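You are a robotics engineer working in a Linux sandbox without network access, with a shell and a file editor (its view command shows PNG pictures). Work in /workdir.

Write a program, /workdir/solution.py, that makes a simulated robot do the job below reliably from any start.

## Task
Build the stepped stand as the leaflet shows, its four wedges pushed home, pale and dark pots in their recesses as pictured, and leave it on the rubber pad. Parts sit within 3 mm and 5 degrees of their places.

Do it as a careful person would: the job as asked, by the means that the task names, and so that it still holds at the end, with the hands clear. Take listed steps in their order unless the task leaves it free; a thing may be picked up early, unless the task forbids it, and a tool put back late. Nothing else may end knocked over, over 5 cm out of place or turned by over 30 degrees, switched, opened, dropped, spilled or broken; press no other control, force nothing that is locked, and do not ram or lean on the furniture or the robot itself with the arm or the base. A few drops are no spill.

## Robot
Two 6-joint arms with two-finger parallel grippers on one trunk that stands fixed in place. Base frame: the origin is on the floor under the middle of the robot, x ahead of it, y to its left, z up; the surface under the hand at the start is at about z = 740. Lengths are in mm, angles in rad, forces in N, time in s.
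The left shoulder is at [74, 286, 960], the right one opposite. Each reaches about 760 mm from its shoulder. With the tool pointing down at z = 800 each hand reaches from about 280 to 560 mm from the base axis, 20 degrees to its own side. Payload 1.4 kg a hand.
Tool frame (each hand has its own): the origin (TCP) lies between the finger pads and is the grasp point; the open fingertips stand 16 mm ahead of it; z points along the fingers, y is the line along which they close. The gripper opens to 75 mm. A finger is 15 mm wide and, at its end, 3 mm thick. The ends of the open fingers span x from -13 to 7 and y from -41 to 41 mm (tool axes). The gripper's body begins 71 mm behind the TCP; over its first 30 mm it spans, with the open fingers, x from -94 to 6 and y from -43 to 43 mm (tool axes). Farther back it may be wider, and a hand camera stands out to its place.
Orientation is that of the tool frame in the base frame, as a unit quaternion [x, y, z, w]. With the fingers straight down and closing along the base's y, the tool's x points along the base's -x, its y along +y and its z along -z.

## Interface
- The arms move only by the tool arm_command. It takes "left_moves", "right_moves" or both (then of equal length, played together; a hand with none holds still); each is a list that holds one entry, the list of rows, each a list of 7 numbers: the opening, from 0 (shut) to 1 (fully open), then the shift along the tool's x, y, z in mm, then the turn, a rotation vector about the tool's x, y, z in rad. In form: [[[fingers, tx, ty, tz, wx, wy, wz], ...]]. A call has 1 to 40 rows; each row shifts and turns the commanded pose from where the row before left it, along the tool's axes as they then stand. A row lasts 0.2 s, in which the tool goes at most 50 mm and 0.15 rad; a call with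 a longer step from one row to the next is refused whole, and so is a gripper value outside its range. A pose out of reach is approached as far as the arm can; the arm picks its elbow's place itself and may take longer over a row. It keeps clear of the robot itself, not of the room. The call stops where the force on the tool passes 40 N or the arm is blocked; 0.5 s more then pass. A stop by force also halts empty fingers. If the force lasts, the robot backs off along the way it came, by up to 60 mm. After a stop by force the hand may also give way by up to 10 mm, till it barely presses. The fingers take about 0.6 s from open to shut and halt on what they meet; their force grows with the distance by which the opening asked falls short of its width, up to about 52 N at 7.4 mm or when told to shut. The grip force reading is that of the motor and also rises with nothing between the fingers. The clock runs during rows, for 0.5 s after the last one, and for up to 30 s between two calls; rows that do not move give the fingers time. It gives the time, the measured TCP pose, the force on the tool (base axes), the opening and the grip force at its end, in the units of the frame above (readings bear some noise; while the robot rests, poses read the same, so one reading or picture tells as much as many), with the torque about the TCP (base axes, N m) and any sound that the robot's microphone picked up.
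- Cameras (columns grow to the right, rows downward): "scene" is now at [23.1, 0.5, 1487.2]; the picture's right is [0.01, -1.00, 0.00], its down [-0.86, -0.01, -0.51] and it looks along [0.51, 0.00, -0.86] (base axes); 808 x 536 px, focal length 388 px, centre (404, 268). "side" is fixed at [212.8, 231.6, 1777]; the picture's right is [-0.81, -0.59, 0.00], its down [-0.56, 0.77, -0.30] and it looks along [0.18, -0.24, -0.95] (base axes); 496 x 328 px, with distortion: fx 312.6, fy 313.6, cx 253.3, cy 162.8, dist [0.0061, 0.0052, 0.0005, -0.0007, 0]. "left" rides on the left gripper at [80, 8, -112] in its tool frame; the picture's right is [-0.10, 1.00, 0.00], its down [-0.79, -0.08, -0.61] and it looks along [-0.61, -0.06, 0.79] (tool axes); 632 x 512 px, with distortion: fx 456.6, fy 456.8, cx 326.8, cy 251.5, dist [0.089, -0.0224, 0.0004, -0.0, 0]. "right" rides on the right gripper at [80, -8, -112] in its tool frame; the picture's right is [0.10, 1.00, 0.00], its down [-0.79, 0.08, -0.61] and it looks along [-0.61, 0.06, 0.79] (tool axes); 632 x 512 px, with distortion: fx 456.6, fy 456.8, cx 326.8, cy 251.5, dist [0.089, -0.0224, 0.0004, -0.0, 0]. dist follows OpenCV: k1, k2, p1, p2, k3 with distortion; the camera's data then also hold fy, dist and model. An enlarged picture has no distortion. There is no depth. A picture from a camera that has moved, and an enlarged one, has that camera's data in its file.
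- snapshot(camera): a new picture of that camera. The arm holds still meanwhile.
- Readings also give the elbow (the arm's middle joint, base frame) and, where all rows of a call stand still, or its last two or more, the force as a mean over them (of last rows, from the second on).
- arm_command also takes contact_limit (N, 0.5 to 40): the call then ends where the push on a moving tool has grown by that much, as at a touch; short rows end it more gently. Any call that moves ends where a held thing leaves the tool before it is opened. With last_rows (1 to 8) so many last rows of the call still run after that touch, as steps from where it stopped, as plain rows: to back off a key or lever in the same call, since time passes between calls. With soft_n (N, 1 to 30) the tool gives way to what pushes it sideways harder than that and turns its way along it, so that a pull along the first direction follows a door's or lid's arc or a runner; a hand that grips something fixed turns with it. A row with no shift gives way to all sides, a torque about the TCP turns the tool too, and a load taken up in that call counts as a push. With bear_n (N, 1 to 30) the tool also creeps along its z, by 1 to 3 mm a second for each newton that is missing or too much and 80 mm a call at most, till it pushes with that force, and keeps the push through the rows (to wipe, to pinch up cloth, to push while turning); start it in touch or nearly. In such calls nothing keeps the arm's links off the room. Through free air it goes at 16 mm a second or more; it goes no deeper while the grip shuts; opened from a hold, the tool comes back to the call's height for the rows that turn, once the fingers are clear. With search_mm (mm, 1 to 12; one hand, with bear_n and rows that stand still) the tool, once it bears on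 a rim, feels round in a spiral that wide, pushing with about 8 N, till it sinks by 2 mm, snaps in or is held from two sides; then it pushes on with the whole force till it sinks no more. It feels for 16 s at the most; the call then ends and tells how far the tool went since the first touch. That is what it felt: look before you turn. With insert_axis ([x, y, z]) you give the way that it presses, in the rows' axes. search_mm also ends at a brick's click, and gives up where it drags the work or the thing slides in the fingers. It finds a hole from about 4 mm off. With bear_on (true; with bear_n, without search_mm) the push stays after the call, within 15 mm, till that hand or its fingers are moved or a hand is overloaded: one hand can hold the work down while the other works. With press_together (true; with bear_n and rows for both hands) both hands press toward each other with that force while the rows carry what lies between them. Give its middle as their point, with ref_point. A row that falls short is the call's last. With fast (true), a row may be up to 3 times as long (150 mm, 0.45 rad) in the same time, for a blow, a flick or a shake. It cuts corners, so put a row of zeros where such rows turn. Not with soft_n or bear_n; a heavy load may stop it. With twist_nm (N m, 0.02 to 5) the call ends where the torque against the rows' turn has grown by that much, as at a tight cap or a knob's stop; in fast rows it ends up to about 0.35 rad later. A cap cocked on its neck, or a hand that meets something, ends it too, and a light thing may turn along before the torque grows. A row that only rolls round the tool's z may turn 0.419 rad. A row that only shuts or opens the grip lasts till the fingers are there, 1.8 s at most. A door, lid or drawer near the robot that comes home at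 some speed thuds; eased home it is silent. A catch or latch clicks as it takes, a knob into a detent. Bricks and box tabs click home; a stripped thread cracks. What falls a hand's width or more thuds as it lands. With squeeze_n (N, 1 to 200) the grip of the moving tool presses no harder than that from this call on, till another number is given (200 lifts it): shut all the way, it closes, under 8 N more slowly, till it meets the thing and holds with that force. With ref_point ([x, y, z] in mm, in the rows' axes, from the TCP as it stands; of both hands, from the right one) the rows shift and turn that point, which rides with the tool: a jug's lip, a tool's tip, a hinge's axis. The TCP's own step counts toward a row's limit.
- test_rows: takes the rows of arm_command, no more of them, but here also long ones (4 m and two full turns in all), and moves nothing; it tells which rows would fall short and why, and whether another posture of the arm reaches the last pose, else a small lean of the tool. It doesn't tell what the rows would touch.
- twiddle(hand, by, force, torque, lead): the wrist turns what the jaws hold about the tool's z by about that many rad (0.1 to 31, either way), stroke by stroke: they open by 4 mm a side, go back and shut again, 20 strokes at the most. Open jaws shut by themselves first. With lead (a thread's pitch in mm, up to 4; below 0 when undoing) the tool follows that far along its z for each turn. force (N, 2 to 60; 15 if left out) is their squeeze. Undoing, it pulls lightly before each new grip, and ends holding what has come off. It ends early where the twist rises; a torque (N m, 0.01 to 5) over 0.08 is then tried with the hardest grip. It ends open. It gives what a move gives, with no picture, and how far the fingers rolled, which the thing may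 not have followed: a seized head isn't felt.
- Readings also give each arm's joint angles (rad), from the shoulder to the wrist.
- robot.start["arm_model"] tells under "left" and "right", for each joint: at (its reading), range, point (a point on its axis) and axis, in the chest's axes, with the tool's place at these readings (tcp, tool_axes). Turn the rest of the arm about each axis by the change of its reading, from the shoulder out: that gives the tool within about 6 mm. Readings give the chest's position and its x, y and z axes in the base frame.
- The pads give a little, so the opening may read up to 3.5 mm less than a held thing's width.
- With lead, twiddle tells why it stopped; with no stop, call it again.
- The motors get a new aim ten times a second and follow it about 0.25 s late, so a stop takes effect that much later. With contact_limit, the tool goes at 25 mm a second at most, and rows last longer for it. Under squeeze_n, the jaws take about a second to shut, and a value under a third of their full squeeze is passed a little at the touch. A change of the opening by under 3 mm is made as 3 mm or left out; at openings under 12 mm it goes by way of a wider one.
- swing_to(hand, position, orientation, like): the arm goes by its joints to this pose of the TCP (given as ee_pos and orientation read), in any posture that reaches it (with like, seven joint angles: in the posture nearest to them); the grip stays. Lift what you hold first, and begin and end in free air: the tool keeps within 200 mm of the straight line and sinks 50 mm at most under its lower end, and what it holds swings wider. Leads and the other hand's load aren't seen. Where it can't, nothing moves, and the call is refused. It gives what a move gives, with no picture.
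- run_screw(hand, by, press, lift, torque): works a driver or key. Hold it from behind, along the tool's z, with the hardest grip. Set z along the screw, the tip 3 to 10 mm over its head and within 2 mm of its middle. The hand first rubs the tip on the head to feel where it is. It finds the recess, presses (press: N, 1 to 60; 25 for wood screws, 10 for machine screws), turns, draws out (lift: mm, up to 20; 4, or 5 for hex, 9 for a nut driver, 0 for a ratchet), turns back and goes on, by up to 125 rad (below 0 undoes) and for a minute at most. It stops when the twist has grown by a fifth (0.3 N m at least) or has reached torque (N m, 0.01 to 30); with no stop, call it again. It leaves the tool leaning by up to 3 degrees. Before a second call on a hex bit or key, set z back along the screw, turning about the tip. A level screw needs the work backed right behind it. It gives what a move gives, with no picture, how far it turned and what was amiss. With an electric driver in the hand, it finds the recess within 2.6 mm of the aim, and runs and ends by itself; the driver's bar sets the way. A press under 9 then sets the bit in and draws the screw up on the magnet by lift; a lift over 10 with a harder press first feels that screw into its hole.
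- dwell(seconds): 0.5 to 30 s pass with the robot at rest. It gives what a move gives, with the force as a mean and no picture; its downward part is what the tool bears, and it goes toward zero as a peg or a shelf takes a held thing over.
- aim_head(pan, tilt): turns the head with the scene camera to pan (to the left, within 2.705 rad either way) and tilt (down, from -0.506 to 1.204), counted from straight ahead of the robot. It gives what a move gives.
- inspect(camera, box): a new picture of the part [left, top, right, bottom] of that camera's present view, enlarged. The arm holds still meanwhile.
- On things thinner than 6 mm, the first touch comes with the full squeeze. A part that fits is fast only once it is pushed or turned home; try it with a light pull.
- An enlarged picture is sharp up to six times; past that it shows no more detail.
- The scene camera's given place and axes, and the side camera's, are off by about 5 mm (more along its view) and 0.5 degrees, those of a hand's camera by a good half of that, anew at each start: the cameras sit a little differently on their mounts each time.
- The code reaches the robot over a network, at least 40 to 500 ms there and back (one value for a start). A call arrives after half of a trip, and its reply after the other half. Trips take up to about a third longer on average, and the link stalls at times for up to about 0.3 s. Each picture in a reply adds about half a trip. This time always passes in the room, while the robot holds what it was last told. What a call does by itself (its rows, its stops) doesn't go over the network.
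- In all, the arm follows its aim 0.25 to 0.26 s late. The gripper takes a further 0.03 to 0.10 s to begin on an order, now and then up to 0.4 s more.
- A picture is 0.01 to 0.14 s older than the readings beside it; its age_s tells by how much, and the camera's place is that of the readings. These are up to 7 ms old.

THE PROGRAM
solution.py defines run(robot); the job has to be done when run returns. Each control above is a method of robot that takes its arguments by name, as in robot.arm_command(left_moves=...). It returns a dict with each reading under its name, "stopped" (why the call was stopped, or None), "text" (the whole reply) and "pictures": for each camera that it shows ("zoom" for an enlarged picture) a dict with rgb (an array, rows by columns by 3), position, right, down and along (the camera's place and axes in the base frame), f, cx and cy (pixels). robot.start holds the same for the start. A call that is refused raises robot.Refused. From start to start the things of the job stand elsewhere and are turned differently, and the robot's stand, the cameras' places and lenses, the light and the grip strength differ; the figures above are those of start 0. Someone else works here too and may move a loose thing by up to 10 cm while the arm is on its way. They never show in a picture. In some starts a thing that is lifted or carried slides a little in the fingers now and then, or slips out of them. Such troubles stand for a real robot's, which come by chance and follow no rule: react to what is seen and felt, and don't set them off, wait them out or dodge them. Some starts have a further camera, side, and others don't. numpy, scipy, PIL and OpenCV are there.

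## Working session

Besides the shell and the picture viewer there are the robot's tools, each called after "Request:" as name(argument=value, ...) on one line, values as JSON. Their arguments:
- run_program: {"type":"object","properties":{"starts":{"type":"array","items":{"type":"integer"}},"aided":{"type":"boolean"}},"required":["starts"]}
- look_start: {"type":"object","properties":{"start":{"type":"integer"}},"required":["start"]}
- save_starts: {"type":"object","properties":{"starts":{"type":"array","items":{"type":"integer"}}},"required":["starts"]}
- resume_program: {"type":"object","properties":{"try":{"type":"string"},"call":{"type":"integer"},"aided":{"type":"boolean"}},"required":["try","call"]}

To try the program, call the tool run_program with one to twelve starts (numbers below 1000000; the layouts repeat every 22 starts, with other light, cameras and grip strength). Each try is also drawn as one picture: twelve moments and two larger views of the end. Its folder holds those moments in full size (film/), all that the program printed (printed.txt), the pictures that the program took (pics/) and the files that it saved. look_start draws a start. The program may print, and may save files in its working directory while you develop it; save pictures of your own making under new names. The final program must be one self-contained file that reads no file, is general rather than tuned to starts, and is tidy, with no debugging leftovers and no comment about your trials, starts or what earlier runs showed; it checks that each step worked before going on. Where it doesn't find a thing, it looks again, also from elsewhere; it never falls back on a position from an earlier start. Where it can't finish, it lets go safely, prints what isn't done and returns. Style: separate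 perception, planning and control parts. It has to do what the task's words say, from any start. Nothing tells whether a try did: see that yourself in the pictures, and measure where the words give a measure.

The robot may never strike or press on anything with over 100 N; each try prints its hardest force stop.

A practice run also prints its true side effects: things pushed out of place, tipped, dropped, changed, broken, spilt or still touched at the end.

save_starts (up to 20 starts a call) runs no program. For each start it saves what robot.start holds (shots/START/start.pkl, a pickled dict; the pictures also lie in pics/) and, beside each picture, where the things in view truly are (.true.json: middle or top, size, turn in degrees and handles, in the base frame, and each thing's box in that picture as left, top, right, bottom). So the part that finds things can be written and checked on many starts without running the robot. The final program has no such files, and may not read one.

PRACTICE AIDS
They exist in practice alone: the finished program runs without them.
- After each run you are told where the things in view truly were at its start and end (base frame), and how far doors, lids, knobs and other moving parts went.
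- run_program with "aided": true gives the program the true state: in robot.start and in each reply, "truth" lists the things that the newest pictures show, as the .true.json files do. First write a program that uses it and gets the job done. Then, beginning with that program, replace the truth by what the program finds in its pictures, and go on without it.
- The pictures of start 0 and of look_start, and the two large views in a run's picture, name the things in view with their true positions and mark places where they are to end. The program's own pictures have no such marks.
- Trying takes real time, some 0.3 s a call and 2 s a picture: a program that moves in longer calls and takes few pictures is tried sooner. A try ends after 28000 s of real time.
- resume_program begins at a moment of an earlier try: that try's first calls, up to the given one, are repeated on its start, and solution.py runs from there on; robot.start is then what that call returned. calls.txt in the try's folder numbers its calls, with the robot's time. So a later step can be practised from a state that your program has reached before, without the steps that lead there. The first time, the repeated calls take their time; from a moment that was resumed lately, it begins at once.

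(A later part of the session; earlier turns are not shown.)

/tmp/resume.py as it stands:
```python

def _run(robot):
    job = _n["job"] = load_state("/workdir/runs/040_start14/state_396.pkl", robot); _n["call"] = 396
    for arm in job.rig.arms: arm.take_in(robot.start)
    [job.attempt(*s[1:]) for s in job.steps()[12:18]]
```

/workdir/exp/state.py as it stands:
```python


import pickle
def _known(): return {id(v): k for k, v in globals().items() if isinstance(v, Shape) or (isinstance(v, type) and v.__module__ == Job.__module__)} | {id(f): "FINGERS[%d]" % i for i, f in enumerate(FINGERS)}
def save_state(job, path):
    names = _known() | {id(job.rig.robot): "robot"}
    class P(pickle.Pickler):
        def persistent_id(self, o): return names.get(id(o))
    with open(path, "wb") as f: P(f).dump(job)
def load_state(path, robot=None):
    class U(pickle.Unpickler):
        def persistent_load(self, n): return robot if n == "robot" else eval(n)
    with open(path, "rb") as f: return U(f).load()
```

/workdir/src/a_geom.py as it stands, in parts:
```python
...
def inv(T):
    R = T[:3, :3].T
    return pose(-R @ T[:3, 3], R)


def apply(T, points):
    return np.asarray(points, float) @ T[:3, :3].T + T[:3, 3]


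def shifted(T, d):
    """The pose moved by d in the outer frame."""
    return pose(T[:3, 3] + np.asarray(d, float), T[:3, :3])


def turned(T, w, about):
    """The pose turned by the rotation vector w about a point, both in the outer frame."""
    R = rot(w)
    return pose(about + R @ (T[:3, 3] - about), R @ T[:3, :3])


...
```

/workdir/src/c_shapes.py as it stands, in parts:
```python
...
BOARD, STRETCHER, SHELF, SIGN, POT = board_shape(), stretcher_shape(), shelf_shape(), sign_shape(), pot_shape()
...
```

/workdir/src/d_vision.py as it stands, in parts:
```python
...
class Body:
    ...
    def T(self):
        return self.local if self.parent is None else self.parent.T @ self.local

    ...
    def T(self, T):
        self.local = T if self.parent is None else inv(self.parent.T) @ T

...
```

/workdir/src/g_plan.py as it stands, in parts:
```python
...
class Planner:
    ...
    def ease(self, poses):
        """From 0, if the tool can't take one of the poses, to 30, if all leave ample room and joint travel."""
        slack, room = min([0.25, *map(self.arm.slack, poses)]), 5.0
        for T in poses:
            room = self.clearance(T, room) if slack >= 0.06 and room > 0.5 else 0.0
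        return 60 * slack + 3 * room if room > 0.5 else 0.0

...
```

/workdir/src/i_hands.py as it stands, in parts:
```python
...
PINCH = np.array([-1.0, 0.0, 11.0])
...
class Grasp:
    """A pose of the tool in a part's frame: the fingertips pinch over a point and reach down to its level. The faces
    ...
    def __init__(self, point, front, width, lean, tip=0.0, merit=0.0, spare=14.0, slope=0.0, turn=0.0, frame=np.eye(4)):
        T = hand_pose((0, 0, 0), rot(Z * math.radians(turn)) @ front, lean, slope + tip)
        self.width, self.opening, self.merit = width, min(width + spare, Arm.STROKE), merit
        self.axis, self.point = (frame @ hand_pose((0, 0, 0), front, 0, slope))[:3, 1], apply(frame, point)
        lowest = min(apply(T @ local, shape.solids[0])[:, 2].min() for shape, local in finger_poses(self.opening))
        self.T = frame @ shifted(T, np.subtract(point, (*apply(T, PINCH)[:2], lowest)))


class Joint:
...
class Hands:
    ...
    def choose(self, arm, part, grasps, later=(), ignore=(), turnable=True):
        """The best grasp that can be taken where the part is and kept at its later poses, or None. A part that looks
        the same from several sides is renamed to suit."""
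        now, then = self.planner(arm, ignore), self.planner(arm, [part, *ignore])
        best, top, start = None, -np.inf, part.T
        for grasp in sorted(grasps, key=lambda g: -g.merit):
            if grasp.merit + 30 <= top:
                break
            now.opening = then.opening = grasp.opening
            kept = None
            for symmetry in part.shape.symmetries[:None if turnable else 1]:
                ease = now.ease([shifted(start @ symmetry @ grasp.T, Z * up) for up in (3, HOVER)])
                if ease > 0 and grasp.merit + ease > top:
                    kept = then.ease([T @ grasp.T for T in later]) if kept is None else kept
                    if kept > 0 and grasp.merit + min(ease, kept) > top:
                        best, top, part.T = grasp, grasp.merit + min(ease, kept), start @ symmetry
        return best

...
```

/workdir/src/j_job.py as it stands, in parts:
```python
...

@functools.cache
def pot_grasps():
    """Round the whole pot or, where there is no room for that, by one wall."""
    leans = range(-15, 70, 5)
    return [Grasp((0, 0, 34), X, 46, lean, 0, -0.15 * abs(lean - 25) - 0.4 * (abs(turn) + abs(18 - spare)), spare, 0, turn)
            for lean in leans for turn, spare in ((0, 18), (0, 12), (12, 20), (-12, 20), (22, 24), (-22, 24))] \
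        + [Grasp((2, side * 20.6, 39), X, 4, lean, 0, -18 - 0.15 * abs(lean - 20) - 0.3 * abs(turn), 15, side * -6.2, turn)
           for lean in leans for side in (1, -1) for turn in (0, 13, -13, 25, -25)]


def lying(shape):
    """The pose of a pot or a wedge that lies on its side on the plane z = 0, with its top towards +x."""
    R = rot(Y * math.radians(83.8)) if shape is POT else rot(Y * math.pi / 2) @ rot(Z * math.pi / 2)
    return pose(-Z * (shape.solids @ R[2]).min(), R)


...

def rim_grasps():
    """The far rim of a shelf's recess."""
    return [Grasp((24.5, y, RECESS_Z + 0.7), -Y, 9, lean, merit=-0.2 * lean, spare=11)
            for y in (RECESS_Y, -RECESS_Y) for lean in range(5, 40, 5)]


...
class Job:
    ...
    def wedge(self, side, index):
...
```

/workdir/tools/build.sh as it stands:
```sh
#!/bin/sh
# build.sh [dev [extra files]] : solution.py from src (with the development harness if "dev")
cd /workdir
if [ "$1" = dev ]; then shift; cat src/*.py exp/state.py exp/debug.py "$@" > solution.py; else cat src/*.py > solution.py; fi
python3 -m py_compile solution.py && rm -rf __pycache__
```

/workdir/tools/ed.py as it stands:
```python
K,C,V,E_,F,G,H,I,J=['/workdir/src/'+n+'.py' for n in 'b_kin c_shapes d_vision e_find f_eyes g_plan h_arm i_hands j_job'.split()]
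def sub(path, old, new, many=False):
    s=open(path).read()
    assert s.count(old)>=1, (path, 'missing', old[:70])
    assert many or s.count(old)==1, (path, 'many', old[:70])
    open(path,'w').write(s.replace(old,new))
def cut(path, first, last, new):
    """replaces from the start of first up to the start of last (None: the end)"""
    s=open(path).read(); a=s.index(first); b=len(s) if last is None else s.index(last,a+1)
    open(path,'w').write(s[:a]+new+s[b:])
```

```bash
cd /workdir && python3 - <<'E'
exec(open('/workdir/tools/ed.py').read())
sub(I,'''        self.T = frame @ shifted(T, np.subtract(point, (*apply(T, PINCH)[:2], lowest)))
''','''        self.T = frame @ shifted(T, np.subtract(point, (*apply(T, PINCH)[:2], lowest)))
        self.closed = turned(self.T, np.cross(self.T[:3, 1], self.axis), apply(self.T, PINCH))
''')
sub(I,"kept = then.ease([T @ grasp.T for T in later])","kept = then.ease([T @ grasp.closed for T in later])")
cut(J,'''@functools.cache
def fallen_grasps''','''def rim_grasps''','''@functools.cache
def fallen_grasps(shape):
    """Across a pot or a wedge that lies on its side, the fingers slanting towards its foot by as much as need be; or
    along the wedge."""
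    frame, slants = inv(lying(shape)), range(-48, 75, 6)
    if shape is POT:
        return [Grasp((37, 0, 14), sense * X, 46, -sense * slant, 0, -0.1 * abs(slant - 45) - 0.4 * abs(turn), 16, 0, turn, frame)
                for sense in (1, -1) for slant in slants for turn in (0, 14, -14, 26, -26)]
    return [Grasp((29, 0, 1.2), sense * X, 18, -sense * slant, 0, -0.1 * abs(slant - 45) - 0.4 * abs(turn), 13, 0, turn, frame)
            for sense in (1, -1) for slant in slants for turn in (0, 18, -18)] \\
        + [Grasp((20, 0, 1.2), sense * Y, 40, lean, merit=-10, spare=12, frame=frame) for sense in (1, -1) for lean in range(-12, 50, 6)]


''')
E
cd tools; (timeout 570 python3 falls.py 044_start35 260 WEDGE 16 > /tmp/f1.txt 2>&1 & timeout 570 python3 falls.py 044_start35 976 POT 16 > /tmp/f2.txt 2>&1; wait); cut -c1-120 /tmp/f1.txt /tmp/f2.txt | sed "s/\['stand_up'\]//"
```

```text
0 [ 447. -403.] top to -179 57s up at [ 293. -125.] in rwe72/-3 rwe36/-1 rwe22/-1 rwe38/-1
1 [ 572. -346.] top to 161 2s FAIL the wedge can't be stood up  
2 [ 491. -390.] top to -147 61s up at [ 293. -125.] in rwe66/-2 rwe36/-1 rwe22/-1 rwe38/-1
3 [566. -93.] top to 6 46s FAIL the wedge can't be stood up  
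4 [382. -92.] top to -8 2s FAIL the wedge can't be stood up  
5 [ 288. -121.] top to -77 2s FAIL the wedge can't be stood up  
6 [ 613. -348.] top to 126 63s up at [ 293. -125.] in rwe66/-2 rwe36/-1 rwe22/-1 rwe38/-1
7 [ 463. -362.] top to 116 28s up at [ 293. -125.] in rwe90/-10 rwe36/-1 rwe22/-1 rwe38/-1
8 [ 443. -447.] top to 104 65s up at [ 293. -125.] in rwe72/-3 rwe36/-1 rwe22/-1 rwe38/-1
9 [340. -81.] top to 150 2s FAIL the wedge can't be stood up  
10 [ 324. -153.] top to -126 2s FAIL the wedge can't be stood up  
11 [ 604. -292.] top to -170 56s up at [ 293. -125.] in rwe66/-2 rwe36/-1 rwe22/-1 rwe38/-1
12 [ 585. -321.] top to -115 72s up at [ 293. -125.] in rwe66/-2 rwe36/-1 rwe22/-1 rwe38/-1
13 [ 546. -256.] top to -179 53s up at [ 293. -125.] in rwe90/-10 rwe36/-1 rwe22/-1 rwe38/-1
14 [ 598. -363.] top to 78 56s up at [ 293. -125.] in rwe90/-10 rwe36/-1 rwe22/-1 rwe38/-1
0 [ 371. -453.] top to -28 14s up at [ 448. -416.] rpo107/-12 rpo62/-12
1 [ 439. -458.] top to 161 24s up at [ 448. -416.] rpo72/-3 rpo62/-12
2 [ 459. -497.] top to -160 44s FAIL the pot can't be stood up  
3 [ 237. -453.] top to 30 7s up at [ 268. -417.] rpo66/-8 rpo32/-7
4 [ 405. -464.] top to -8 11s up at [ 448. -476.] rpo78/-10 rpo42/-0
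5 [ 486. -466.] top to 124 4s up at [ 448. -476.] rpo42/-0
6 [ 497. -631.] top to -45 3s FAIL the pot can't be stood up  
7 [ 331. -474.] top to 116 7s up at [ 268. -417.] rpo68/-13 rpo32/-7
8 [ 474. -432.] top to -87 17s up at [ 597. -326.] rpo111/-18 rpo47/-11
9 [ 363. -452.] top to 150 4s FAIL the pot can't be stood up  
10 [ 310. -442.] top to 96 1s up at [ 268. -417.] rpo38/-11
11 [ 472. -404.] top to -170 5s up at [ 448. -476.] rpo43/-6
12 [ 453. -433.] top to -115 36s up at [ 597. -326.] rpo114/-8 slack -0.01 right rpo47/-11
13 [ 433. -436.] top to -33 19s up at [ 448. -476.] rpo78/-10 rpo42/-0
14 [ 465. -476.] top to 78 9s up at [ 448. -476.] rpo66/-8 rpo42/-0
15 [ 359. -446.] top to -56 23s up at [ 597. -296.] rpo105/-17 slack -0.01 right rpo62/-12
```

```bash
cd /workdir; cat tools/resume.sh; cd tools; (timeout 560 python3 dry.py 0 1 2 3 4 5 6 7 8 9 > /tmp/f1.txt 2>&1 & timeout 560 python3 dry.py 10 11 12 13 14 15 16 17 18 19 > /tmp/f2.txt 2>&1; wait); cut -c1-60 /tmp/f1.txt /tmp/f2.txt
```

```text
#!/bin/sh
# resume.sh RUNDIR CALL 'python statements using job' [extra]: solution.py that goes on from a saved state
cd /workdir
cat > /tmp/resume.py <<F

def _run(robot):
    job = _n["job"] = load_state("/workdir/runs/$1/state_$2.pkl", robot); _n["call"] = $2
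    for arm in job.rig.arms: arm.take_in(robot.start)
    $3
F
tools/build.sh dev $4 /tmp/resume.py
0 None [415.   0.] 49s ok RAKE62/40 lsh30/-1 lsh30/-1 lsh30/
1 None [415. -50.] 71s ok RAKE32/40 lsh30/-1 lsh30/-1 lsh30/
2 None [415. -50.] 73s ok RAKE32/40 lsh30/-1 lsh30/-1 lsh30/
3 None [ 315. -100.] 35s ok lsh30/-1 lsh30/-1 RIM32/5 lsh30/
4 None [415.   0.] 53s ok RAKE32/35 lsh30/-1 lsh30/-1 lsh30/
5 None [365. -50.] 41s ok lsh30/-1 lsh30/-1 lsh30/-1 lsi55/-
6 None [365.   0.] 36s ok lsh30/-1 lsh30/-1 lsh30/-1 lsi50/-
7 None [415.   0.] 55s ok RAKE32/35 lsh30/-1 lsh30/-1 lsh30/
8 None [415.   0.] 55s ok RAKE32/40 lsh30/-1 lsh30/-1 lsh30/
9 None [365. -50.] 40s ok lsh30/-1 lsh30/-1 lsh30/-1 lsi55/-
10 None [415. -50.] 62s ok RAKE42/45 lsh30/-1 lsh30/-1 lsh30
11 None [415.   0.] 54s ok RAKE42/40 lsh30/-1 lsh30/-1 lsh30
12 None [415. -50.] 72s ok RAKE32/40 lsh30/-1 lsh30/-1 lsh30
13 None [ 365. -100.] 46s ok lsh30/-1 lsh30/-1 lsh30/-1 lsi6
14 None [ 415. -100.] 55s ok RAKE32/45 lsh30/-1 lsh30/-1 lsh
15 None [315.   0.] 27s ok lsh30/-1 lsh30/-1 RIM32/5 lsh30/-
16 None [415.   0.] 47s ok lsh30/-1 lsh30/-1 lsh30/-1 lsi60/
17 None [365. -50.] 30s ok lsh30/-1 lsh30/-1 lsh30/-1 lsi55/
18 None [415.   0.] 50s ok RAKE32/40 lsh30/-1 lsh30/-1 lsh30
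19 None [365. -50.] 39s ok lsh30/-1 lsh30/-1 lsh30/-1 lsi55/
```

```bash
cd /workdir && ls && wc -l src/*.py && cat tools/build.sh tools/resume.sh && ls runs 2>/dev/null | tail -5
```

```text
exp
old
pics
runs
shots
solution.py
src
start0
tools
    74 src/a_geom.py
   150 src/b_kin.py
   214 src/c_shapes.py
   280 src/d_vision.py
    61 src/e_find.py
   216 src/f_eyes.py
   157 src/g_plan.py
   202 src/h_arm.py
   307 src/i_hands.py
   827 src/j_job.py
  2488 total
#!/bin/sh
# build.sh [dev [extra files]] : solution.py from src (with the development harness if "dev")
cd /workdir
if [ "$1" = dev ]; then shift; cat src/*.py exp/state.py exp/debug.py "$@" > solution.py; else cat src/*.py > solution.py; fi
python3 -m py_compile solution.py && rm -rf __pycache__
#!/bin/sh
# resume.sh RUNDIR CALL 'python statements using job' [extra]: solution.py that goes on from a saved state
cd /workdir
cat > /tmp/resume.py <<F

def _run(robot):
    job = _n["job"] = load_state("/workdir/runs/$1/state_$2.pkl", robot); _n["call"] = $2
    for arm in job.rig.arms: arm.take_in(robot.start)
    $3
F
tools/build.sh dev $4 /tmp/resume.py
044_start33
044_start35
044_start37
044_start47
044_start58
```

```bash
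cd /workdir && cat src/j_job.py
```

```text
# ---------------------------------------------------------------- the job

WORK_AREA = (-175, -450), (420, 460)
SCOOP = 12.0


def board_grasps():
    return [Grasp((x, 0, 88), X, 12, lean, merit=-0.15 * abs(lean - 30) - 0.2 * abs(x - 28), spare=18)
            for x in (18, 28, 38) for lean in range(15, 60, 5)]


def stretcher_grasps():
    return [Grasp((0, y, -4.5), -Y, 32, lean, tip, merit=-0.15 * abs(lean - 30) - 0.1 * abs(y) - 1.5 * abs(tip))
            for y in (0, 15, 30) for lean in range(15, 50, 5) for tip in (0, 3, 6, 9)]


def wedge_grasps():
    """The hand leans to the wedge's -x side and has its camera there."""
    return [Grasp((0, 0, 30), X, 7, lean, merit=-0.1 * abs(lean - 30), spare=12) for lean in range(8, 58, 2)]


def blind_wedge_grasps():
    """The hand stands almost upright, with its camera on the wedge's +x side."""
    return [Grasp((0, 0, 30), -X, 7, lean, merit=-0.3 * abs(lean + 8), spare=12) for lean in range(-20, 0, 2)]


def shelf_grasps():
    return [Grasp((0, y, 1.5), -Y, 58, lean, tip, merit=-0.15 * abs(lean - 30) - 0.12 * abs(y - 5) - 1.5 * abs(tip))
            for y in (-10, 0, 10, 35) for lean in range(15, 50, 5) for tip in (0, 3, 6)]


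def sign_grasps(side):
    return [Grasp((0, side * y, 27), -side * Y, 6, lean, side * tip, spare=16,
                  merit=-0.15 * abs(lean - 30) - 0.05 * abs(y - 20) - 1.5 * abs(tip))
            for y in (0, 20, 40, 60) for lean in range(15, 65, 5) for tip in (0, 3, 6, 9)]


@functools.cache
def pot_grasps():
    """Round the whole pot or, where there is no room for that, by one wall."""
    leans = range(-15, 70, 5)
    return [Grasp((0, 0, 34), X, 46, lean, 0, -0.15 * abs(lean - 25) - 0.4 * (abs(turn) + abs(18 - spare)), spare, 0, turn)
            for lean in leans for turn, spare in ((0, 18), (0, 12), (12, 20), (-12, 20), (22, 24), (-22, 24))] \
        + [Grasp((2, side * 20.6, 39), X, 4, lean, 0, -18 - 0.15 * abs(lean - 20) - 0.3 * abs(turn), 15, side * -6.2, turn)
           for lean in leans for side in (1, -1) for turn in (0, 13, -13, 25, -25)]


def lying(shape):
    """The pose of a pot or a wedge that lies on its side on the plane z = 0, with its top towards +x."""
    R = rot(Y * math.radians(83.8)) if shape is POT else rot(Y * math.pi / 2) @ rot(Z * math.pi / 2)
    return pose(-Z * (shape.solids @ R[2]).min(), R)


@functools.cache
def fallen_grasps(shape):
    """Across a pot or a wedge that lies on its side, the fingers slanting towards its foot by as much as need be; or
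    along the wedge."""
    frame, slants = inv(lying(shape)), range(-48, 75, 6)
    if shape is POT:
        return [Grasp((37, 0, 14), sense * X, 46, -sense * slant, 0, -0.1 * abs(slant - 45) - 0.4 * abs(turn), 16, 0, turn, frame)
                for sense in (1, -1) for slant in slants for turn in (0, 14, -14, 26, -26)]
    return [Grasp((29, 0, 1.2), sense * X, 18, -sense * slant, 0, -0.1 * abs(slant - 45) - 0.4 * abs(turn), 13, 0, turn, frame)
            for sense in (1, -1) for slant in slants for turn in (0, 18, -18)] \
        + [Grasp((20, 0, 1.2), sense * Y, 40, lean, merit=-10, spare=12, frame=frame) for sense in (1, -1) for lean in range(-12, 50, 6)]


def rim_grasps():
    """The far rim of a shelf's recess."""
    return [Grasp((24.5, y, RECESS_Z + 0.7), -Y, 9, lean, merit=-0.2 * lean, spare=11)
            for y in (RECESS_Y, -RECESS_Y) for lean in range(5, 40, 5)]


def rakes(shape):
    """The open fingertips behind a flat part, just over the table."""
    height = shape.high[2] - shape.low[2]
    return [Grasp((shape.high[0] + 10 + height * math.tan(math.radians(lean)), 0, shape.low[2] + 3), X, 60, lean,
                  merit=-0.2 * lean) for lean in range(20, 70, 5)]


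def in_mortise(x, depth, up, droop):
    """A stretcher's pose in the first board's frame: so deep in a mortise, so far over its floor, its far end drooping."""
    return pose((x, 6, MORTISE_Z - 7 + up), rot(X * -math.radians(droop))) @ pose((0, TENON_END - depth, 6))


def standing(T):
    """The nearest pose that is upright on the pad."""
    return pose((*T[:2, 3], PAD_Z), rot(Z * yaw_of(T)))


def above(spot):
    """The poses of a part on its way down to a spot."""
    return [shifted(spot, Z * up) for up in (2, 25)]


def resting_poses(shape):
    """How a part may rest on the table, and the turns about the vertical that tell those poses apart."""
    upright, half = pose(Z * (TABLE_Z - shape.low[2])), 180 // len(shape.symmetries)
    if shape in (POT, WEDGE):
        return [(upright, range(-half, half, 5)), (shifted(lying(shape), Z * TABLE_Z), range(-180, 180, 5))]
    return [(upright, range(-half, half, 2))]


class Job:
    def __init__(self, robot):
        self.rig, self.world = Rig(robot), World()
        self.eyes = Eyes(self.rig, self.world)
        self.hands = Hands(self.rig, self.world, self.eyes)
        self.left, self.right = self.rig.arms
        self.used, self.boards, self.frame, self.pale, self.stand = [], [], [], [], None

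    # -- finding things

    def outlooks(self, low, high):
        """Views of a rectangle of the table: the scene camera's, then, while a free hand goes from place to place over
        it, the scene camera's again and that hand's."""
        hands, eyes = self.hands, self.eyes
        yield eyes.tiles(low, high)
        for y, x in itertools.product(*(np.linspace(a, b, 2 * math.ceil((b - a) / 330) + 1)[1::2]
                                        for a, b in zip(low[::-1], high[::-1]))):
            arm = self.left if y > 0 else self.right
            poses = [hand_pose((np.clip(x - back, 240, 440), y, 1010), X, lean) for back, lean in ((60, -15), (140, 0), (220, 10))]
            poses = [T for T in poses if not arm.held and hands.planner(arm).ease([T])]
            if poses:
                hands.travel(arm, poses[0])
                yield eyes.tiles(low, high)
                if eyes.look(arm):
                    yield [eyes.hand_view(arm)]

    def seek(self, low, high, search):
        """Searches a rectangle from more and more places until the search, given the views, tells of success."""
        found = any(search(views) for views in self.outlooks(low, high))
        self.make_way()
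        return found

    def make_way(self):
        for arm in self.rig.arms:
            if not arm.held:
                self.hands.park(arm)

    def around(self, low, high):
        """A rectangle given from the pad's middle."""
        return self.world.pad.T[:2, 3] + low, self.world.pad.T[:2, 3] + high

    def start_up(self):
        """Takes the arms out of sight, finds the pad and sets up the hands' cameras."""
        eyes, world = self.eyes, self.world
        for arm, y in ((self.left, 400), (self.right, -360)):
            above = [shifted(arm.tool.T, Z * up) for up in (50, 25, 0)]
            arm.glide([next((T for T in above if arm.slack(T) > 0.06), above[-1])])
            arm.swing(hand_pose((300, y, 1015), X, 15))
        for y in (-50, 60, -160):
            eyes.face((380, y))
            pads = eyes.search([eyes.wide], (150, -350), (650, 250), "pad", PAD, pose(Z * PAD_Z), range(-20, 21), least=0.5)
            if pads:
                break
        else:
            raise Trouble("the pad is not to be seen")
        world.set_pad(pads[0].T)
        for arm in self.rig.arms:
            pictures = []
            arm.glide([hand_pose((400, 330 if arm.sign > 0 else world.pad.T[1, 3] - 300, 1050), X, 62)])
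            for opening in (75, 41, 14):
                arm.set_fingers(opening)
                pictures.append((self.rig.picture(arm.side), arm.opening))
            eyes.calibrate_hand(arm, pictures)
            arm.glide([self.hands.rest_pose(arm)])
        eyes.face(world.pad.T[:2, 3])
        eyes.calibrate_head([eyes.wide, eyes.scene_view(corners_of([world.pad]))])

    def survey(self):
        """Finds the kit on the table."""
        eyes, world = self.eyes, self.world
        low, high = self.around(*WORK_AREA)
        near = range(-12, 13, 2)
        kit = (("board", BOARD, 2, pose(Z * 745), near, 0.4), ("shelf", SHELF, 3, *resting_poses(SHELF)[0], 0.65),
               ("stretcher", STRETCHER, 2, *resting_poses(STRETCHER)[0], 0.65), ("pot", POT, 6, *resting_poses(POT)[0], 0.65))

        def search(views):
            first = not world.parts
            for name, shape, count, rest, turns, least in kit:
                world.parts += eyes.search(views, low, high, name, shape, rest, turns, count - len(world.of(shape)), least=least)
            if first:
                eyes.calibrate_head(views)
            if len(world.of(BOARD)) == 2 and not world.of(RACK):
                self.boards = sorted(world.of(BOARD), key=lambda b: -b.T[1, 3])
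                rack = Body("rack", RACK, shifted(between(*(b.T for b in self.boards), 0.5), -5 * Z), doubt=ON_TABLE)
                world.fixtures.append(rack)
                eyes.fit(views, [rack, *self.boards], [rack, *self.boards]).keep()
            if not world.of(SIGN):
                self.find_sign(views)
            if not world.of(LEAFLET):
                world.fixtures += eyes.search(views, *self.around((150, -300), (400, 300)), "leaflet", LEAFLET,
                                              pose(Z * TABLE_Z), range(-20, 21), least=0.4)
            return world.of(SIGN) and all(len(world.of(shape)) == count for _, shape, count, *_ in kit)

        if not self.seek(low, high, search):
            raise Trouble("not all of the kit is to be seen")
        self.stand = Body("stand", None, world.pad.T @ pose((-10, -14, 0)))

    def find_sign(self, views):
        """The sign is as green as the table; its holder's front rib shows where it stands."""
        for rib in self.eyes.search(views, *self.around((130, -250), (340, 250)), "rib", SIGN_RIB, pose(Z * TABLE_Z),
                                    range(-20, 21, 2), 3, least=0.4):
            holder = Body("sign holder", SIGN_HOLDER, rib.T, doubt=ON_TABLE)
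            sign = Body("sign", SIGN, pose(Z * 5), holder, spread((0.4, 6, 0.05), (0.05, 1, 0.3)))
            fit = self.eyes.fit(views, [holder, sign], [holder, sign])
            if self.eyes.confirms(fit, sign, 0.65):
                fit.keep()
                sign.attach(None)
                self.world.fixtures.append(holder)
                self.world.parts.append(sign)
                return

    def warm_up(self):
        """Lets each hand see the table from a few sides, which tells its arm's errors."""
        pad = self.world.pad
        for arm, looks in ((self.left, (((-20, 220, 130), X, 10), ((20, 200, 110), -Y, 25))),
                           (self.right, (((0, -130, 250), X, 15), ((0, -80, 200), X, 30)))):
            for point, front, lean in looks:
                self.hands.travel(arm, hand_pose(pad.at(point), front, lean))
                self.eyes.look(arm)
            if arm is self.left:
                self.hands.park(arm)

    def loose(self, *shapes):
        return [b for shape in shapes for b in self.world.of(shape) if b not in self.used]

    def review(self, *shapes):
        """Makes sure that loose parts of some kinds have stayed where they were."""
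        parts = [b for b in self.loose(*shapes) if not b.parent]
        if parts:
            view = self.eyes.scene_view(corners_of(parts))
            for part in parts:
                if self.eyes.misses(view, part):
                    raise Lost(part)

    def find(self, part):
        """Searches for a part where it was, round there, then all over the table; tells whether it was found."""
        eyes, world = self.eyes, self.world
        part.doubt, part.surprise = resting_doubt(part.T), along(spread((4, 12, 0.1), (0.1, 0.1, 4)), part.T)
        if eyes.check([part], least=0.65):
            return True

        def search(views):
            bodies = [body for rest, turns in resting_poses(part.shape)
                      for body in eyes.search(views, low, high, part.name, part.shape, rest, turns, least=0.7)]
            if bodies:
                body = max(bodies, key=lambda body: eyes.fit(views, [body], [body]).support()[1])
                part.parent, part.local, part.doubt = None, body.T, body.doubt
            return bool(bodies)

        world.parts.remove(part)
        table, reach = self.around(*WORK_AREA), 130 + part.shape.high.max()
        low, high = np.clip([part.T[:2, 3] - reach, part.T[:2, 3] + reach], *table)
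        try:
            if not self.seek(low, high, search):
                low, high = table
                return self.seek(low, high, search)
            return True
        finally:
            world.parts.append(part)

    def attempt(self, step, *arguments):
        """Does a step; after a mishap, finds what went astray or backs off, and does it again."""
        mishap = None
        for _ in range(5):
            try:
                if mishap:
                    self.recover(mishap)
                return step(*arguments)
            except Trouble as trouble:
                self.note("TROUBLE", trouble, *([P6(trouble.part.T), TRUE(trouble.part.name)] if isinstance(trouble, Lost) else []))
                mishap = trouble
        raise mishap

    def recover(self, mishap):
        part = mishap.part if isinstance(mishap, Lost) else None
        for arm in self.rig.arms:
            if part and arm.held is part:
                self.hands.forget(arm)
        if self.world.pad:
            for arm in self.rig.arms:
                if not (arm.held and arm.held.shape is BOARD):
                    self.hands.withdraw(arm)
            self.make_way()
        if self.frame and self.frame[0].parent is self.stand:
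            self.watch()
        if part and not self.find(part):
            raise Lost(part)
        self.note("found", part and P6(part.T))
        for part in self.loose(POT, WEDGE):
            if not part.parent:
                self.stand_up(part)

    # -- getting hold of parts

    def fetch(self, arm, parts, grasps, later, ignore=(), doubt=ON_TABLE):
        """Picks up one of some like parts with a grasp that suits its later poses; where there is no such grasp, first
        moves the part to where there is."""
        hands = self.hands
        if arm.held:
            return arm.held
        part = self.easiest(arm, [part for part in parts if part.parent] or parts, grasps, later, ignore)
        for _ in range(3):
            grasp = part is not self.right.held and hands.choose(arm, part, grasps, later, ignore)
            if grasp:
                hands.take(arm, part, grasp, doubt)
                hands.lift(arm, 25)
                return part
            if part.shape in (STRETCHER, SHELF):
                self.shift(arm, part, grasps, later)
            else:
                self.pass_on(arm, part, grasps, later, ignore, doubt)
        raise Trouble("the %s can't be taken" % part.name)

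    def shift(self, arm, part, grasps, later):
        """Rakes a flat part nearer, or drags a shelf away from the trunk, to where the hand can span it."""
< truncated lines 320-519 >
... stretchers' ends don't rise")

    def thread_on(self):
        """The second board leans back, reaches under the tenons' ends with its mortises' lower edges, scoops them up
        and straightens over them."""
        hands, arm, second = self.hands, self.left, self.boards[1]
        edges = np.array([(x, -6, MORTISE_Z - 7) for x in MORTISE_X])
        edge = edges.mean(0)

        def level():
            ends = self.tenon_ends()
            along = unit((ends[1] - ends[0]) * (1, 1, 0))
            return pose(ends.mean(0), np.array([along, np.cross(Z, along), Z]).T)

        def place(depth, up, lean, frame=None):
            return (level() if frame is None else frame) @ pose((0, -depth, up), rot(X * -math.radians(lean))) @ pose(-edge)

        def depths():
            return -apply(inv(level()), second.at(edges))[:, 1]

        self.hold(self.right, self.boards[0])
        self.hold(arm, second, [self.stand.T @ pose(Y * BOARD_Y), second.T @ pose(Z * 6, rot(X * -math.radians(SCOOP)))])
        self.raise_tenons()
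        arm.bear()
        arm.glide([shifted(arm.tool.T, Z * 8)], 0.3)
        for reach in (1.9, 1.9, 1.2, 2.6, 1.9, 1.2, 2.6):
            hands.bring(arm, place(-5, -3.5, SCOOP), edge, 2.0)
            self.measure_tenons(arm)
            for _ in range(5):
                hands.bring(arm, place(reach, -3.5, SCOOP), edge, 0.7)
                self.measure_tenons(arm)
                miss = apply(inv(place(reach, -3.5, SCOOP)), second.at(edge)) - edge
                self.note("reach", depths(), miss)
                if np.abs(depths() - reach).max() < 0.8 and np.abs(miss).max() < 1.6:
                    break
            frame = level()
            arm.glide([hands.tool_for(arm, place(*stage, frame)) for stage in
                       ((reach, 3.5, SCOOP), (5, 3.5, SCOOP / 2), (10, 2.5, 0), (16, 1.5, -1))], 0.1)
            self.measure_tenons(arm, 0.5)
            self.note("scooped", depths(), arm.force, TRUE("stretcher"), TRUE("board"))
            if depths().min() > 8:
                return
            arm.glide([hands.tool_for(arm, place(-6, 1.5, 0, frame))], 0.15)
            for part, x in zip(self.frame[2:], MORTISE_X):
                part.local = in_mortise(x, TENON, 0, DROOP)
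        raise Trouble("the second board does not go onto the tenons")

    def close_frame(self):
        hands, left, right = self.hands, self.left, self.right
        first, second, *stretchers = self.frame
        left.glide([shifted(left.tool.T, -10 * first.T[:3, 1])], 0.15)
        upright = standing(first.T)
        right.glide([hands.tool_for(right, shifted(upright, -4 * Z))], 0.15)
        for part, x in zip(stretchers, MORTISE_X):
            part.local = in_mortise(x, TENON, 0, -0.5)
        for beyond in (3, 7, 11, 15, 19):
            left.glide([hands.tool_for(left, upright @ pose((0, 2 * BOARD_Y - beyond, 1.5)))], 0.15)
            self.measure_tenons(left, 0.5)
            spans = apply(inv(first.T) @ second.T, [(x, 0, MORTISE_Z) for x in MORTISE_X])[:, 1]
            self.note("spans", beyond, spans, P6(inv(first.T) @ second.T), left.force)
            if beyond > 7 and spans.max() < 2 * BOARD_Y + 0.7:
                break
        if spans.max() > 2 * BOARD_Y + 3:
            raise Trouble("the frame does not close")
        middle = between(first.T, second.T, 0.5)
        hands.let_go(left)
        hands.let_go(right)
        hands.park(left)
        hands.park(right)
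        self.stand.T = standing(middle)
        self.watch()

    def slacken(self, amount=0.3):
        """Allows for the stand having been nudged, and for the play of its joints."""
        plays = [spread((1, 1, 0.01), (0.01, 0.01, 0.5))] + [spread((0.3, 1, 0.1), (0.5, 0.02, 0.5))] * 2 \
            + [spread((0.4, 1, 0.1), (0.02, 1, 0.3))] * 2
        for body, play in zip([self.stand, *self.frame], plays):
            body.doubt, body.surprise = amount ** 2 * play, 9 * play
        return [self.stand, *self.frame]

    def watch(self):
        """Measures the frame afresh, beginning from its parts' due places."""
        places = [-Y * BOARD_Y, Y * BOARD_Y] + [(x, 0, MORTISE_Z - 1) for x in MORTISE_X]
        for part, place in zip(self.frame, places):
            part.parent, part.local = self.stand, pose(place)
        view = self.eyes.scene_view(corners_of(self.frame))
        for amount in (2.0, 0.5):
            fit = self.eyes.fit([view], self.frame, self.slacken(amount))
            fit.keep()
        self.note("watch", P6(self.stand.T), *["%s %.2f" % (P6(part.local), fit.support(part)[1]) for part in self.boards])

    # -- the wedges

    def find_wedges(self):
        eyes, world = self.eyes, self.world
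        low, high = self.around((-170, -450), (380, -120))
        self.review(POT)

        def search(views):
            for holder in eyes.search(views, low, high, "wedge holder", WEDGE_HOLDER, pose(Z * TABLE_Z), range(-12, 13, 2)):
                wedges = [Body("wedge", WEDGE, holder.T @ pose((0, y, 5)), doubt=spread((1, 0.5, 0.05), 1))
                          for y in (51, 17, -17, -51)]
                fit = eyes.fit(views, [holder, *wedges], wedges)
                if sum(eyes.confirms(fit, wedge) for wedge in wedges) >= 2:
                    fit.keep()
                    world.fixtures.append(holder)
                    world.parts += wedges
                    return True

        if not self.seek(low, high, search):
            raise Trouble("the wedges are not to be seen")

    def wedge_joints(self, side, index):
        """The mouth of a slot and the rest of it. A wedge starts close to the board and goes on along the slot's outer
        end, clear of the mortise's floor."""
        stretcher = self.frame[2 + index]

        def path(depth):
            tilt = np.interp(depth, (3, 8, 13, 17), (4.7, 4.0, 4.0, WEDGE_TAPER))
            out = SLOT_END - 6 - max(depth, 0) * math.tan(math.radians(tilt + WEDGE_TAPER)) - np.interp(depth, (3, 8), (2.2, 0))
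            R = rot(X * -side * math.radians(tilt)) @ np.array([-side * Y, side * X, Z]).T
            return stretcher.T @ pose((0, side * out, 6 - depth), R)

        across, along = stretcher.T[:3, :2].T
        mouth = Joint(path, 6, across, (0.7, 2.2), push=(10, 10), lee=-side * along, enough=2, tight=True)
        rest = Joint(path, WEDGE_HOME, across, mouth.play, push=(12, 12), aside=side * along, enough=1.8, tight=True)
        return mouth, rest

    def wedge(self, side, index):
        hands, stretcher, arm = self.hands, self.frame[2 + index], self.left if side > 0 else self.right
        self.make_way()
        self.review(POT)
        self.watch()
        mouth, joint = self.wedge_joints(side, index)

        def hover():
            return shifted(joint.path(-14), 5 * joint.aside)

        def measure():
            hands.measure(arm, self.slacken(), apply(joint.path(0), 2 * WEDGE.corners))

        part = max(self.loose(WEDGE), key=lambda b: (bool(b.parent), b.T[1, 3]))
        started = part.parent is self.stand
        if started:
            part.T = joint.path(joint.depth(part))
            hands.take(arm, part, arm.grasp, spread(0.7, (0.5, 2, 0.5)))
        else:
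            face = apply(inv(stretcher.T), self.boards[side > 0].at((MORTISE_X[index], side * 6, MORTISE_Z + 7)))[1]
            home = shifted(joint.path(WEDGE_HOME), max(0, abs(face) - BOARD_Y - 6) * joint.aside)
            self.fetch(arm, [part], blind_wedge_grasps() if (side, index) == (-1, 1) else wedge_grasps(), [hover(), home],
                       self.world.of(WEDGE_HOLDER) + [stretcher], spread((1, 1, 0.1), 1.5))
            hands.carry(arm, hover, measure)
        try:
            if not started:
                hands.insert(arm, mouth, measure)
            hands.seat(arm, joint, measure)
        except Trouble:
            if joint.depth(part) < mouth.entered:    # once the slot holds the wedge, drawing it out would lift the frame
                raise
        self.leave(arm, joint, joint.depth(part), Z * 25 + Y * side * 10)

    # -- shelves, sign and pots

    def bridge(self, x, z, depths, side=0):
        """The pose of a part that lies across the boards, so far under the same point of each. It is true to the board on
        one side, or midway."""
        ends = np.array([board.at((x, 0, z)) - Z * depth for board, depth in zip(self.boards, depths)])
        across = unit(ends[1] - ends[0])
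        ahead = unit(np.cross(across, Z))
        spare = (ends[1] - ends[0]) / 2 - BOARD_Y * across
        return pose(ends.mean(0) + side * spare, np.array([ahead, across, np.cross(ahead, across)]).T)

    def end_joints(self, x, z, play, rock=None, enough=1.5):
        """A part goes onto one board and then draws that along till it fits the other, as the two may lean."""
        across = self.stand.T[:3, 1]
        return (Joint(lambda depth: self.bridge(x, z, (depth - 9, depth), 1), 5.5, across, play, Y * BOARD_Y, push=(0, 0),
                      rock=rock, enough=2),
                Joint(lambda depth: self.bridge(x, z, (depth, max(depth, 5.5)), -1), 10, across, play, -Y * BOARD_Y,
                      rock=rock, enough=enough))

    def leave(self, arm, joint, depth=None, way=Z * HOVER):
        """Lets a part go, at home or at the given depth, and makes sure that it sits in its joint."""
        part = arm.held
        self.hands.let_go(arm, self.stand, way)
        part.T = joint.path(joint.home if depth is None else depth)
        part.doubt, part.surprise = spread(1, 0.7), spread(3, 4)
        seen = self.eyes.look(arm, [part, *self.slacken()[:1]], [], corners_of([part]), [part], 0.25)
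        self.note("left", part.name, seen, joint.depth(part), P6(inv(joint.path(joint.home)) @ part.T), TRUE(part.name))
        if not seen and self.eyes.misses(self.eyes.scene_view(corners_of([part])), part, 0.3):
            part.attach(None)
            raise Lost(part)
        if not joint.seats(part):
            raise Trouble("the %s does not sit in its place" % part.name)
        self.used.append(part)

    def shelf(self, level):
        hands, arm, x, z = self.hands, self.left, STEP_X[level], STEP_Z[level] + 10
        if level == 0:
            self.make_way()
            self.watch()
        self.review(SHELF)
        first, second = self.end_joints(x, z, (0.9, 3.0), rock=(2.8, 0.7))

        def hover():
            return self.bridge(x - 6, z, (-14, -10))

        def measure():
            hands.measure(arm, self.slacken()[:3], corners_of([arm.held]))

        self.fetch(arm, self.loose(SHELF), shelf_grasps(), [hover(), first.path(-5), second.path(10)])
        hands.carry(arm, hover, measure)
        hands.insert(arm, first, measure)
        hands.insert(arm, second, measure)
        self.leave(arm, second)

    def sign(self):
        hands, part = self.hands, self.world.of(SIGN)[0]
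        self.make_way()
        self.watch()
        forks = Joint(lambda depth: self.bridge(POST_X, SLOT_Z + 22, (depth, depth)), 16, self.stand.T[:3, 0], (1.5, 4),
                      push=(0, 0), enough=4)
        first, second = self.end_joints(POST_X, SLOT_Z, (1.0, 3), enough=2)

        def measure():
            hands.measure(arm, self.slacken()[:3], corners_of([part]))

        later = [forks.path(-12), first.path(-5), second.path(NOTCH_DEPTH)]
        left = self.left.held or not self.right.held and hands.choose(self.left, part, sign_grasps(1), later)
        arm = self.left if left else self.right
        self.fetch(arm, [part], sign_grasps(arm.sign), later, doubt=spread((1, 3, 0.1), (0.1, 2, 0.5)))
        hands.carry(arm, lambda: forks.path(-12), measure)
        for joint in (forks, first, second):
            hands.insert(arm, joint, measure)
        self.leave(arm, second)
        hands.park(arm)

    def sort_pots(self):
        self.review(POT)
        pots = self.world.of(POT)
        view = self.eyes.scene_view(corners_of(pots))
        pots.sort(key=lambda part: self.eyes.shade(view, part))
        self.note("shades", *[self.eyes.shade(view, part) for part in pots])
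        self.pale = pots[3:]

    def pot(self, level, side):
        hands, arm = self.hands, self.right
        shelf = sorted(self.world.of(SHELF), key=lambda b: b.T[2, 3])[level]
        joint = Joint(lambda depth: shelf.T @ pose((0, side * RECESS_Y, 10 - depth)), 4.5, self.stand.T[:3, 1], (1.6, 2.4),
                      push=(0, 1), rock=(2.5, 2.5), enough=0.8)
        later = [joint.path(-10), joint.path(joint.home)]

        def measure():
            hands.measure(arm, self.slacken()[:1])

        self.make_way()
        self.review(POT)
        self.fetch(arm, [b for b in self.loose(POT) if (b in self.pale) == (PALE_SIDE[level] == side)], pot_grasps(), later)
        hands.carry(arm, lambda: joint.path(-12) @ pose(-4 * X), measure)
        hands.insert(arm, joint, measure)
        self.leave(arm, joint)

    def inspect(self):
        """Looks the finished stand over."""
        self.make_way()
        self.watch()
        view = self.eyes.scene_view(corners_of(self.frame + self.used))
        amiss = [part.name for part in self.used if self.eyes.misses(view, part, 0.3)]
        if amiss:
            raise Trouble("not to be seen in place: " + ", ".join(amiss))

    def note(self, *values):
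        pass

    # -- the whole

    def steps(self):
        """The steps in the leaflet's order, each after the name of what it does."""
        return [("finding the kit", step) for step in (self.start_up, self.survey, self.warm_up)] \
            + [("the first board", self.first_board)] \
            + [("the stretchers", self.stretcher, x) for x in MORTISE_X[::-1]] \
            + [("the second board", step) for step in (self.second_board, self.thread_on, self.close_frame)] \
            + [("the wedges", self.find_wedges)] \
            + [("the wedges", self.wedge, side, index) for index in (0, 1) for side in (-1, 1)] \
            + [("the shelves", self.shelf, level) for level in range(3)] \
            + [("the sign", self.sign), ("the pots", self.sort_pots)] \
            + [("the pots", self.pot, level, side) for level in range(3) for side in (1, -1)] \
            + [("the last check", self.inspect)]

    def give_up(self, reason, undone):
        print("Stopped: %s. Not done: %s." % (reason, ", ".join(dict.fromkeys(undone))))
        for arm in self.rig.arms:
            with contextlib.suppress(Trouble):
                if arm.held:
                    self.hands.lay_aside(arm)
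                if self.world.pad:
                    self.hands.park(arm)

    def run(self, first=0):
        steps = self.steps()
        for self.done, (_, *step) in list(enumerate(steps))[first:]:
            try:
                self.attempt(*step)
            except Trouble as trouble:
                return self.give_up(trouble, [name for name, *_ in steps[self.done:]])
        print("The stand is built.")


def run(robot):
    Job(robot).run()
```

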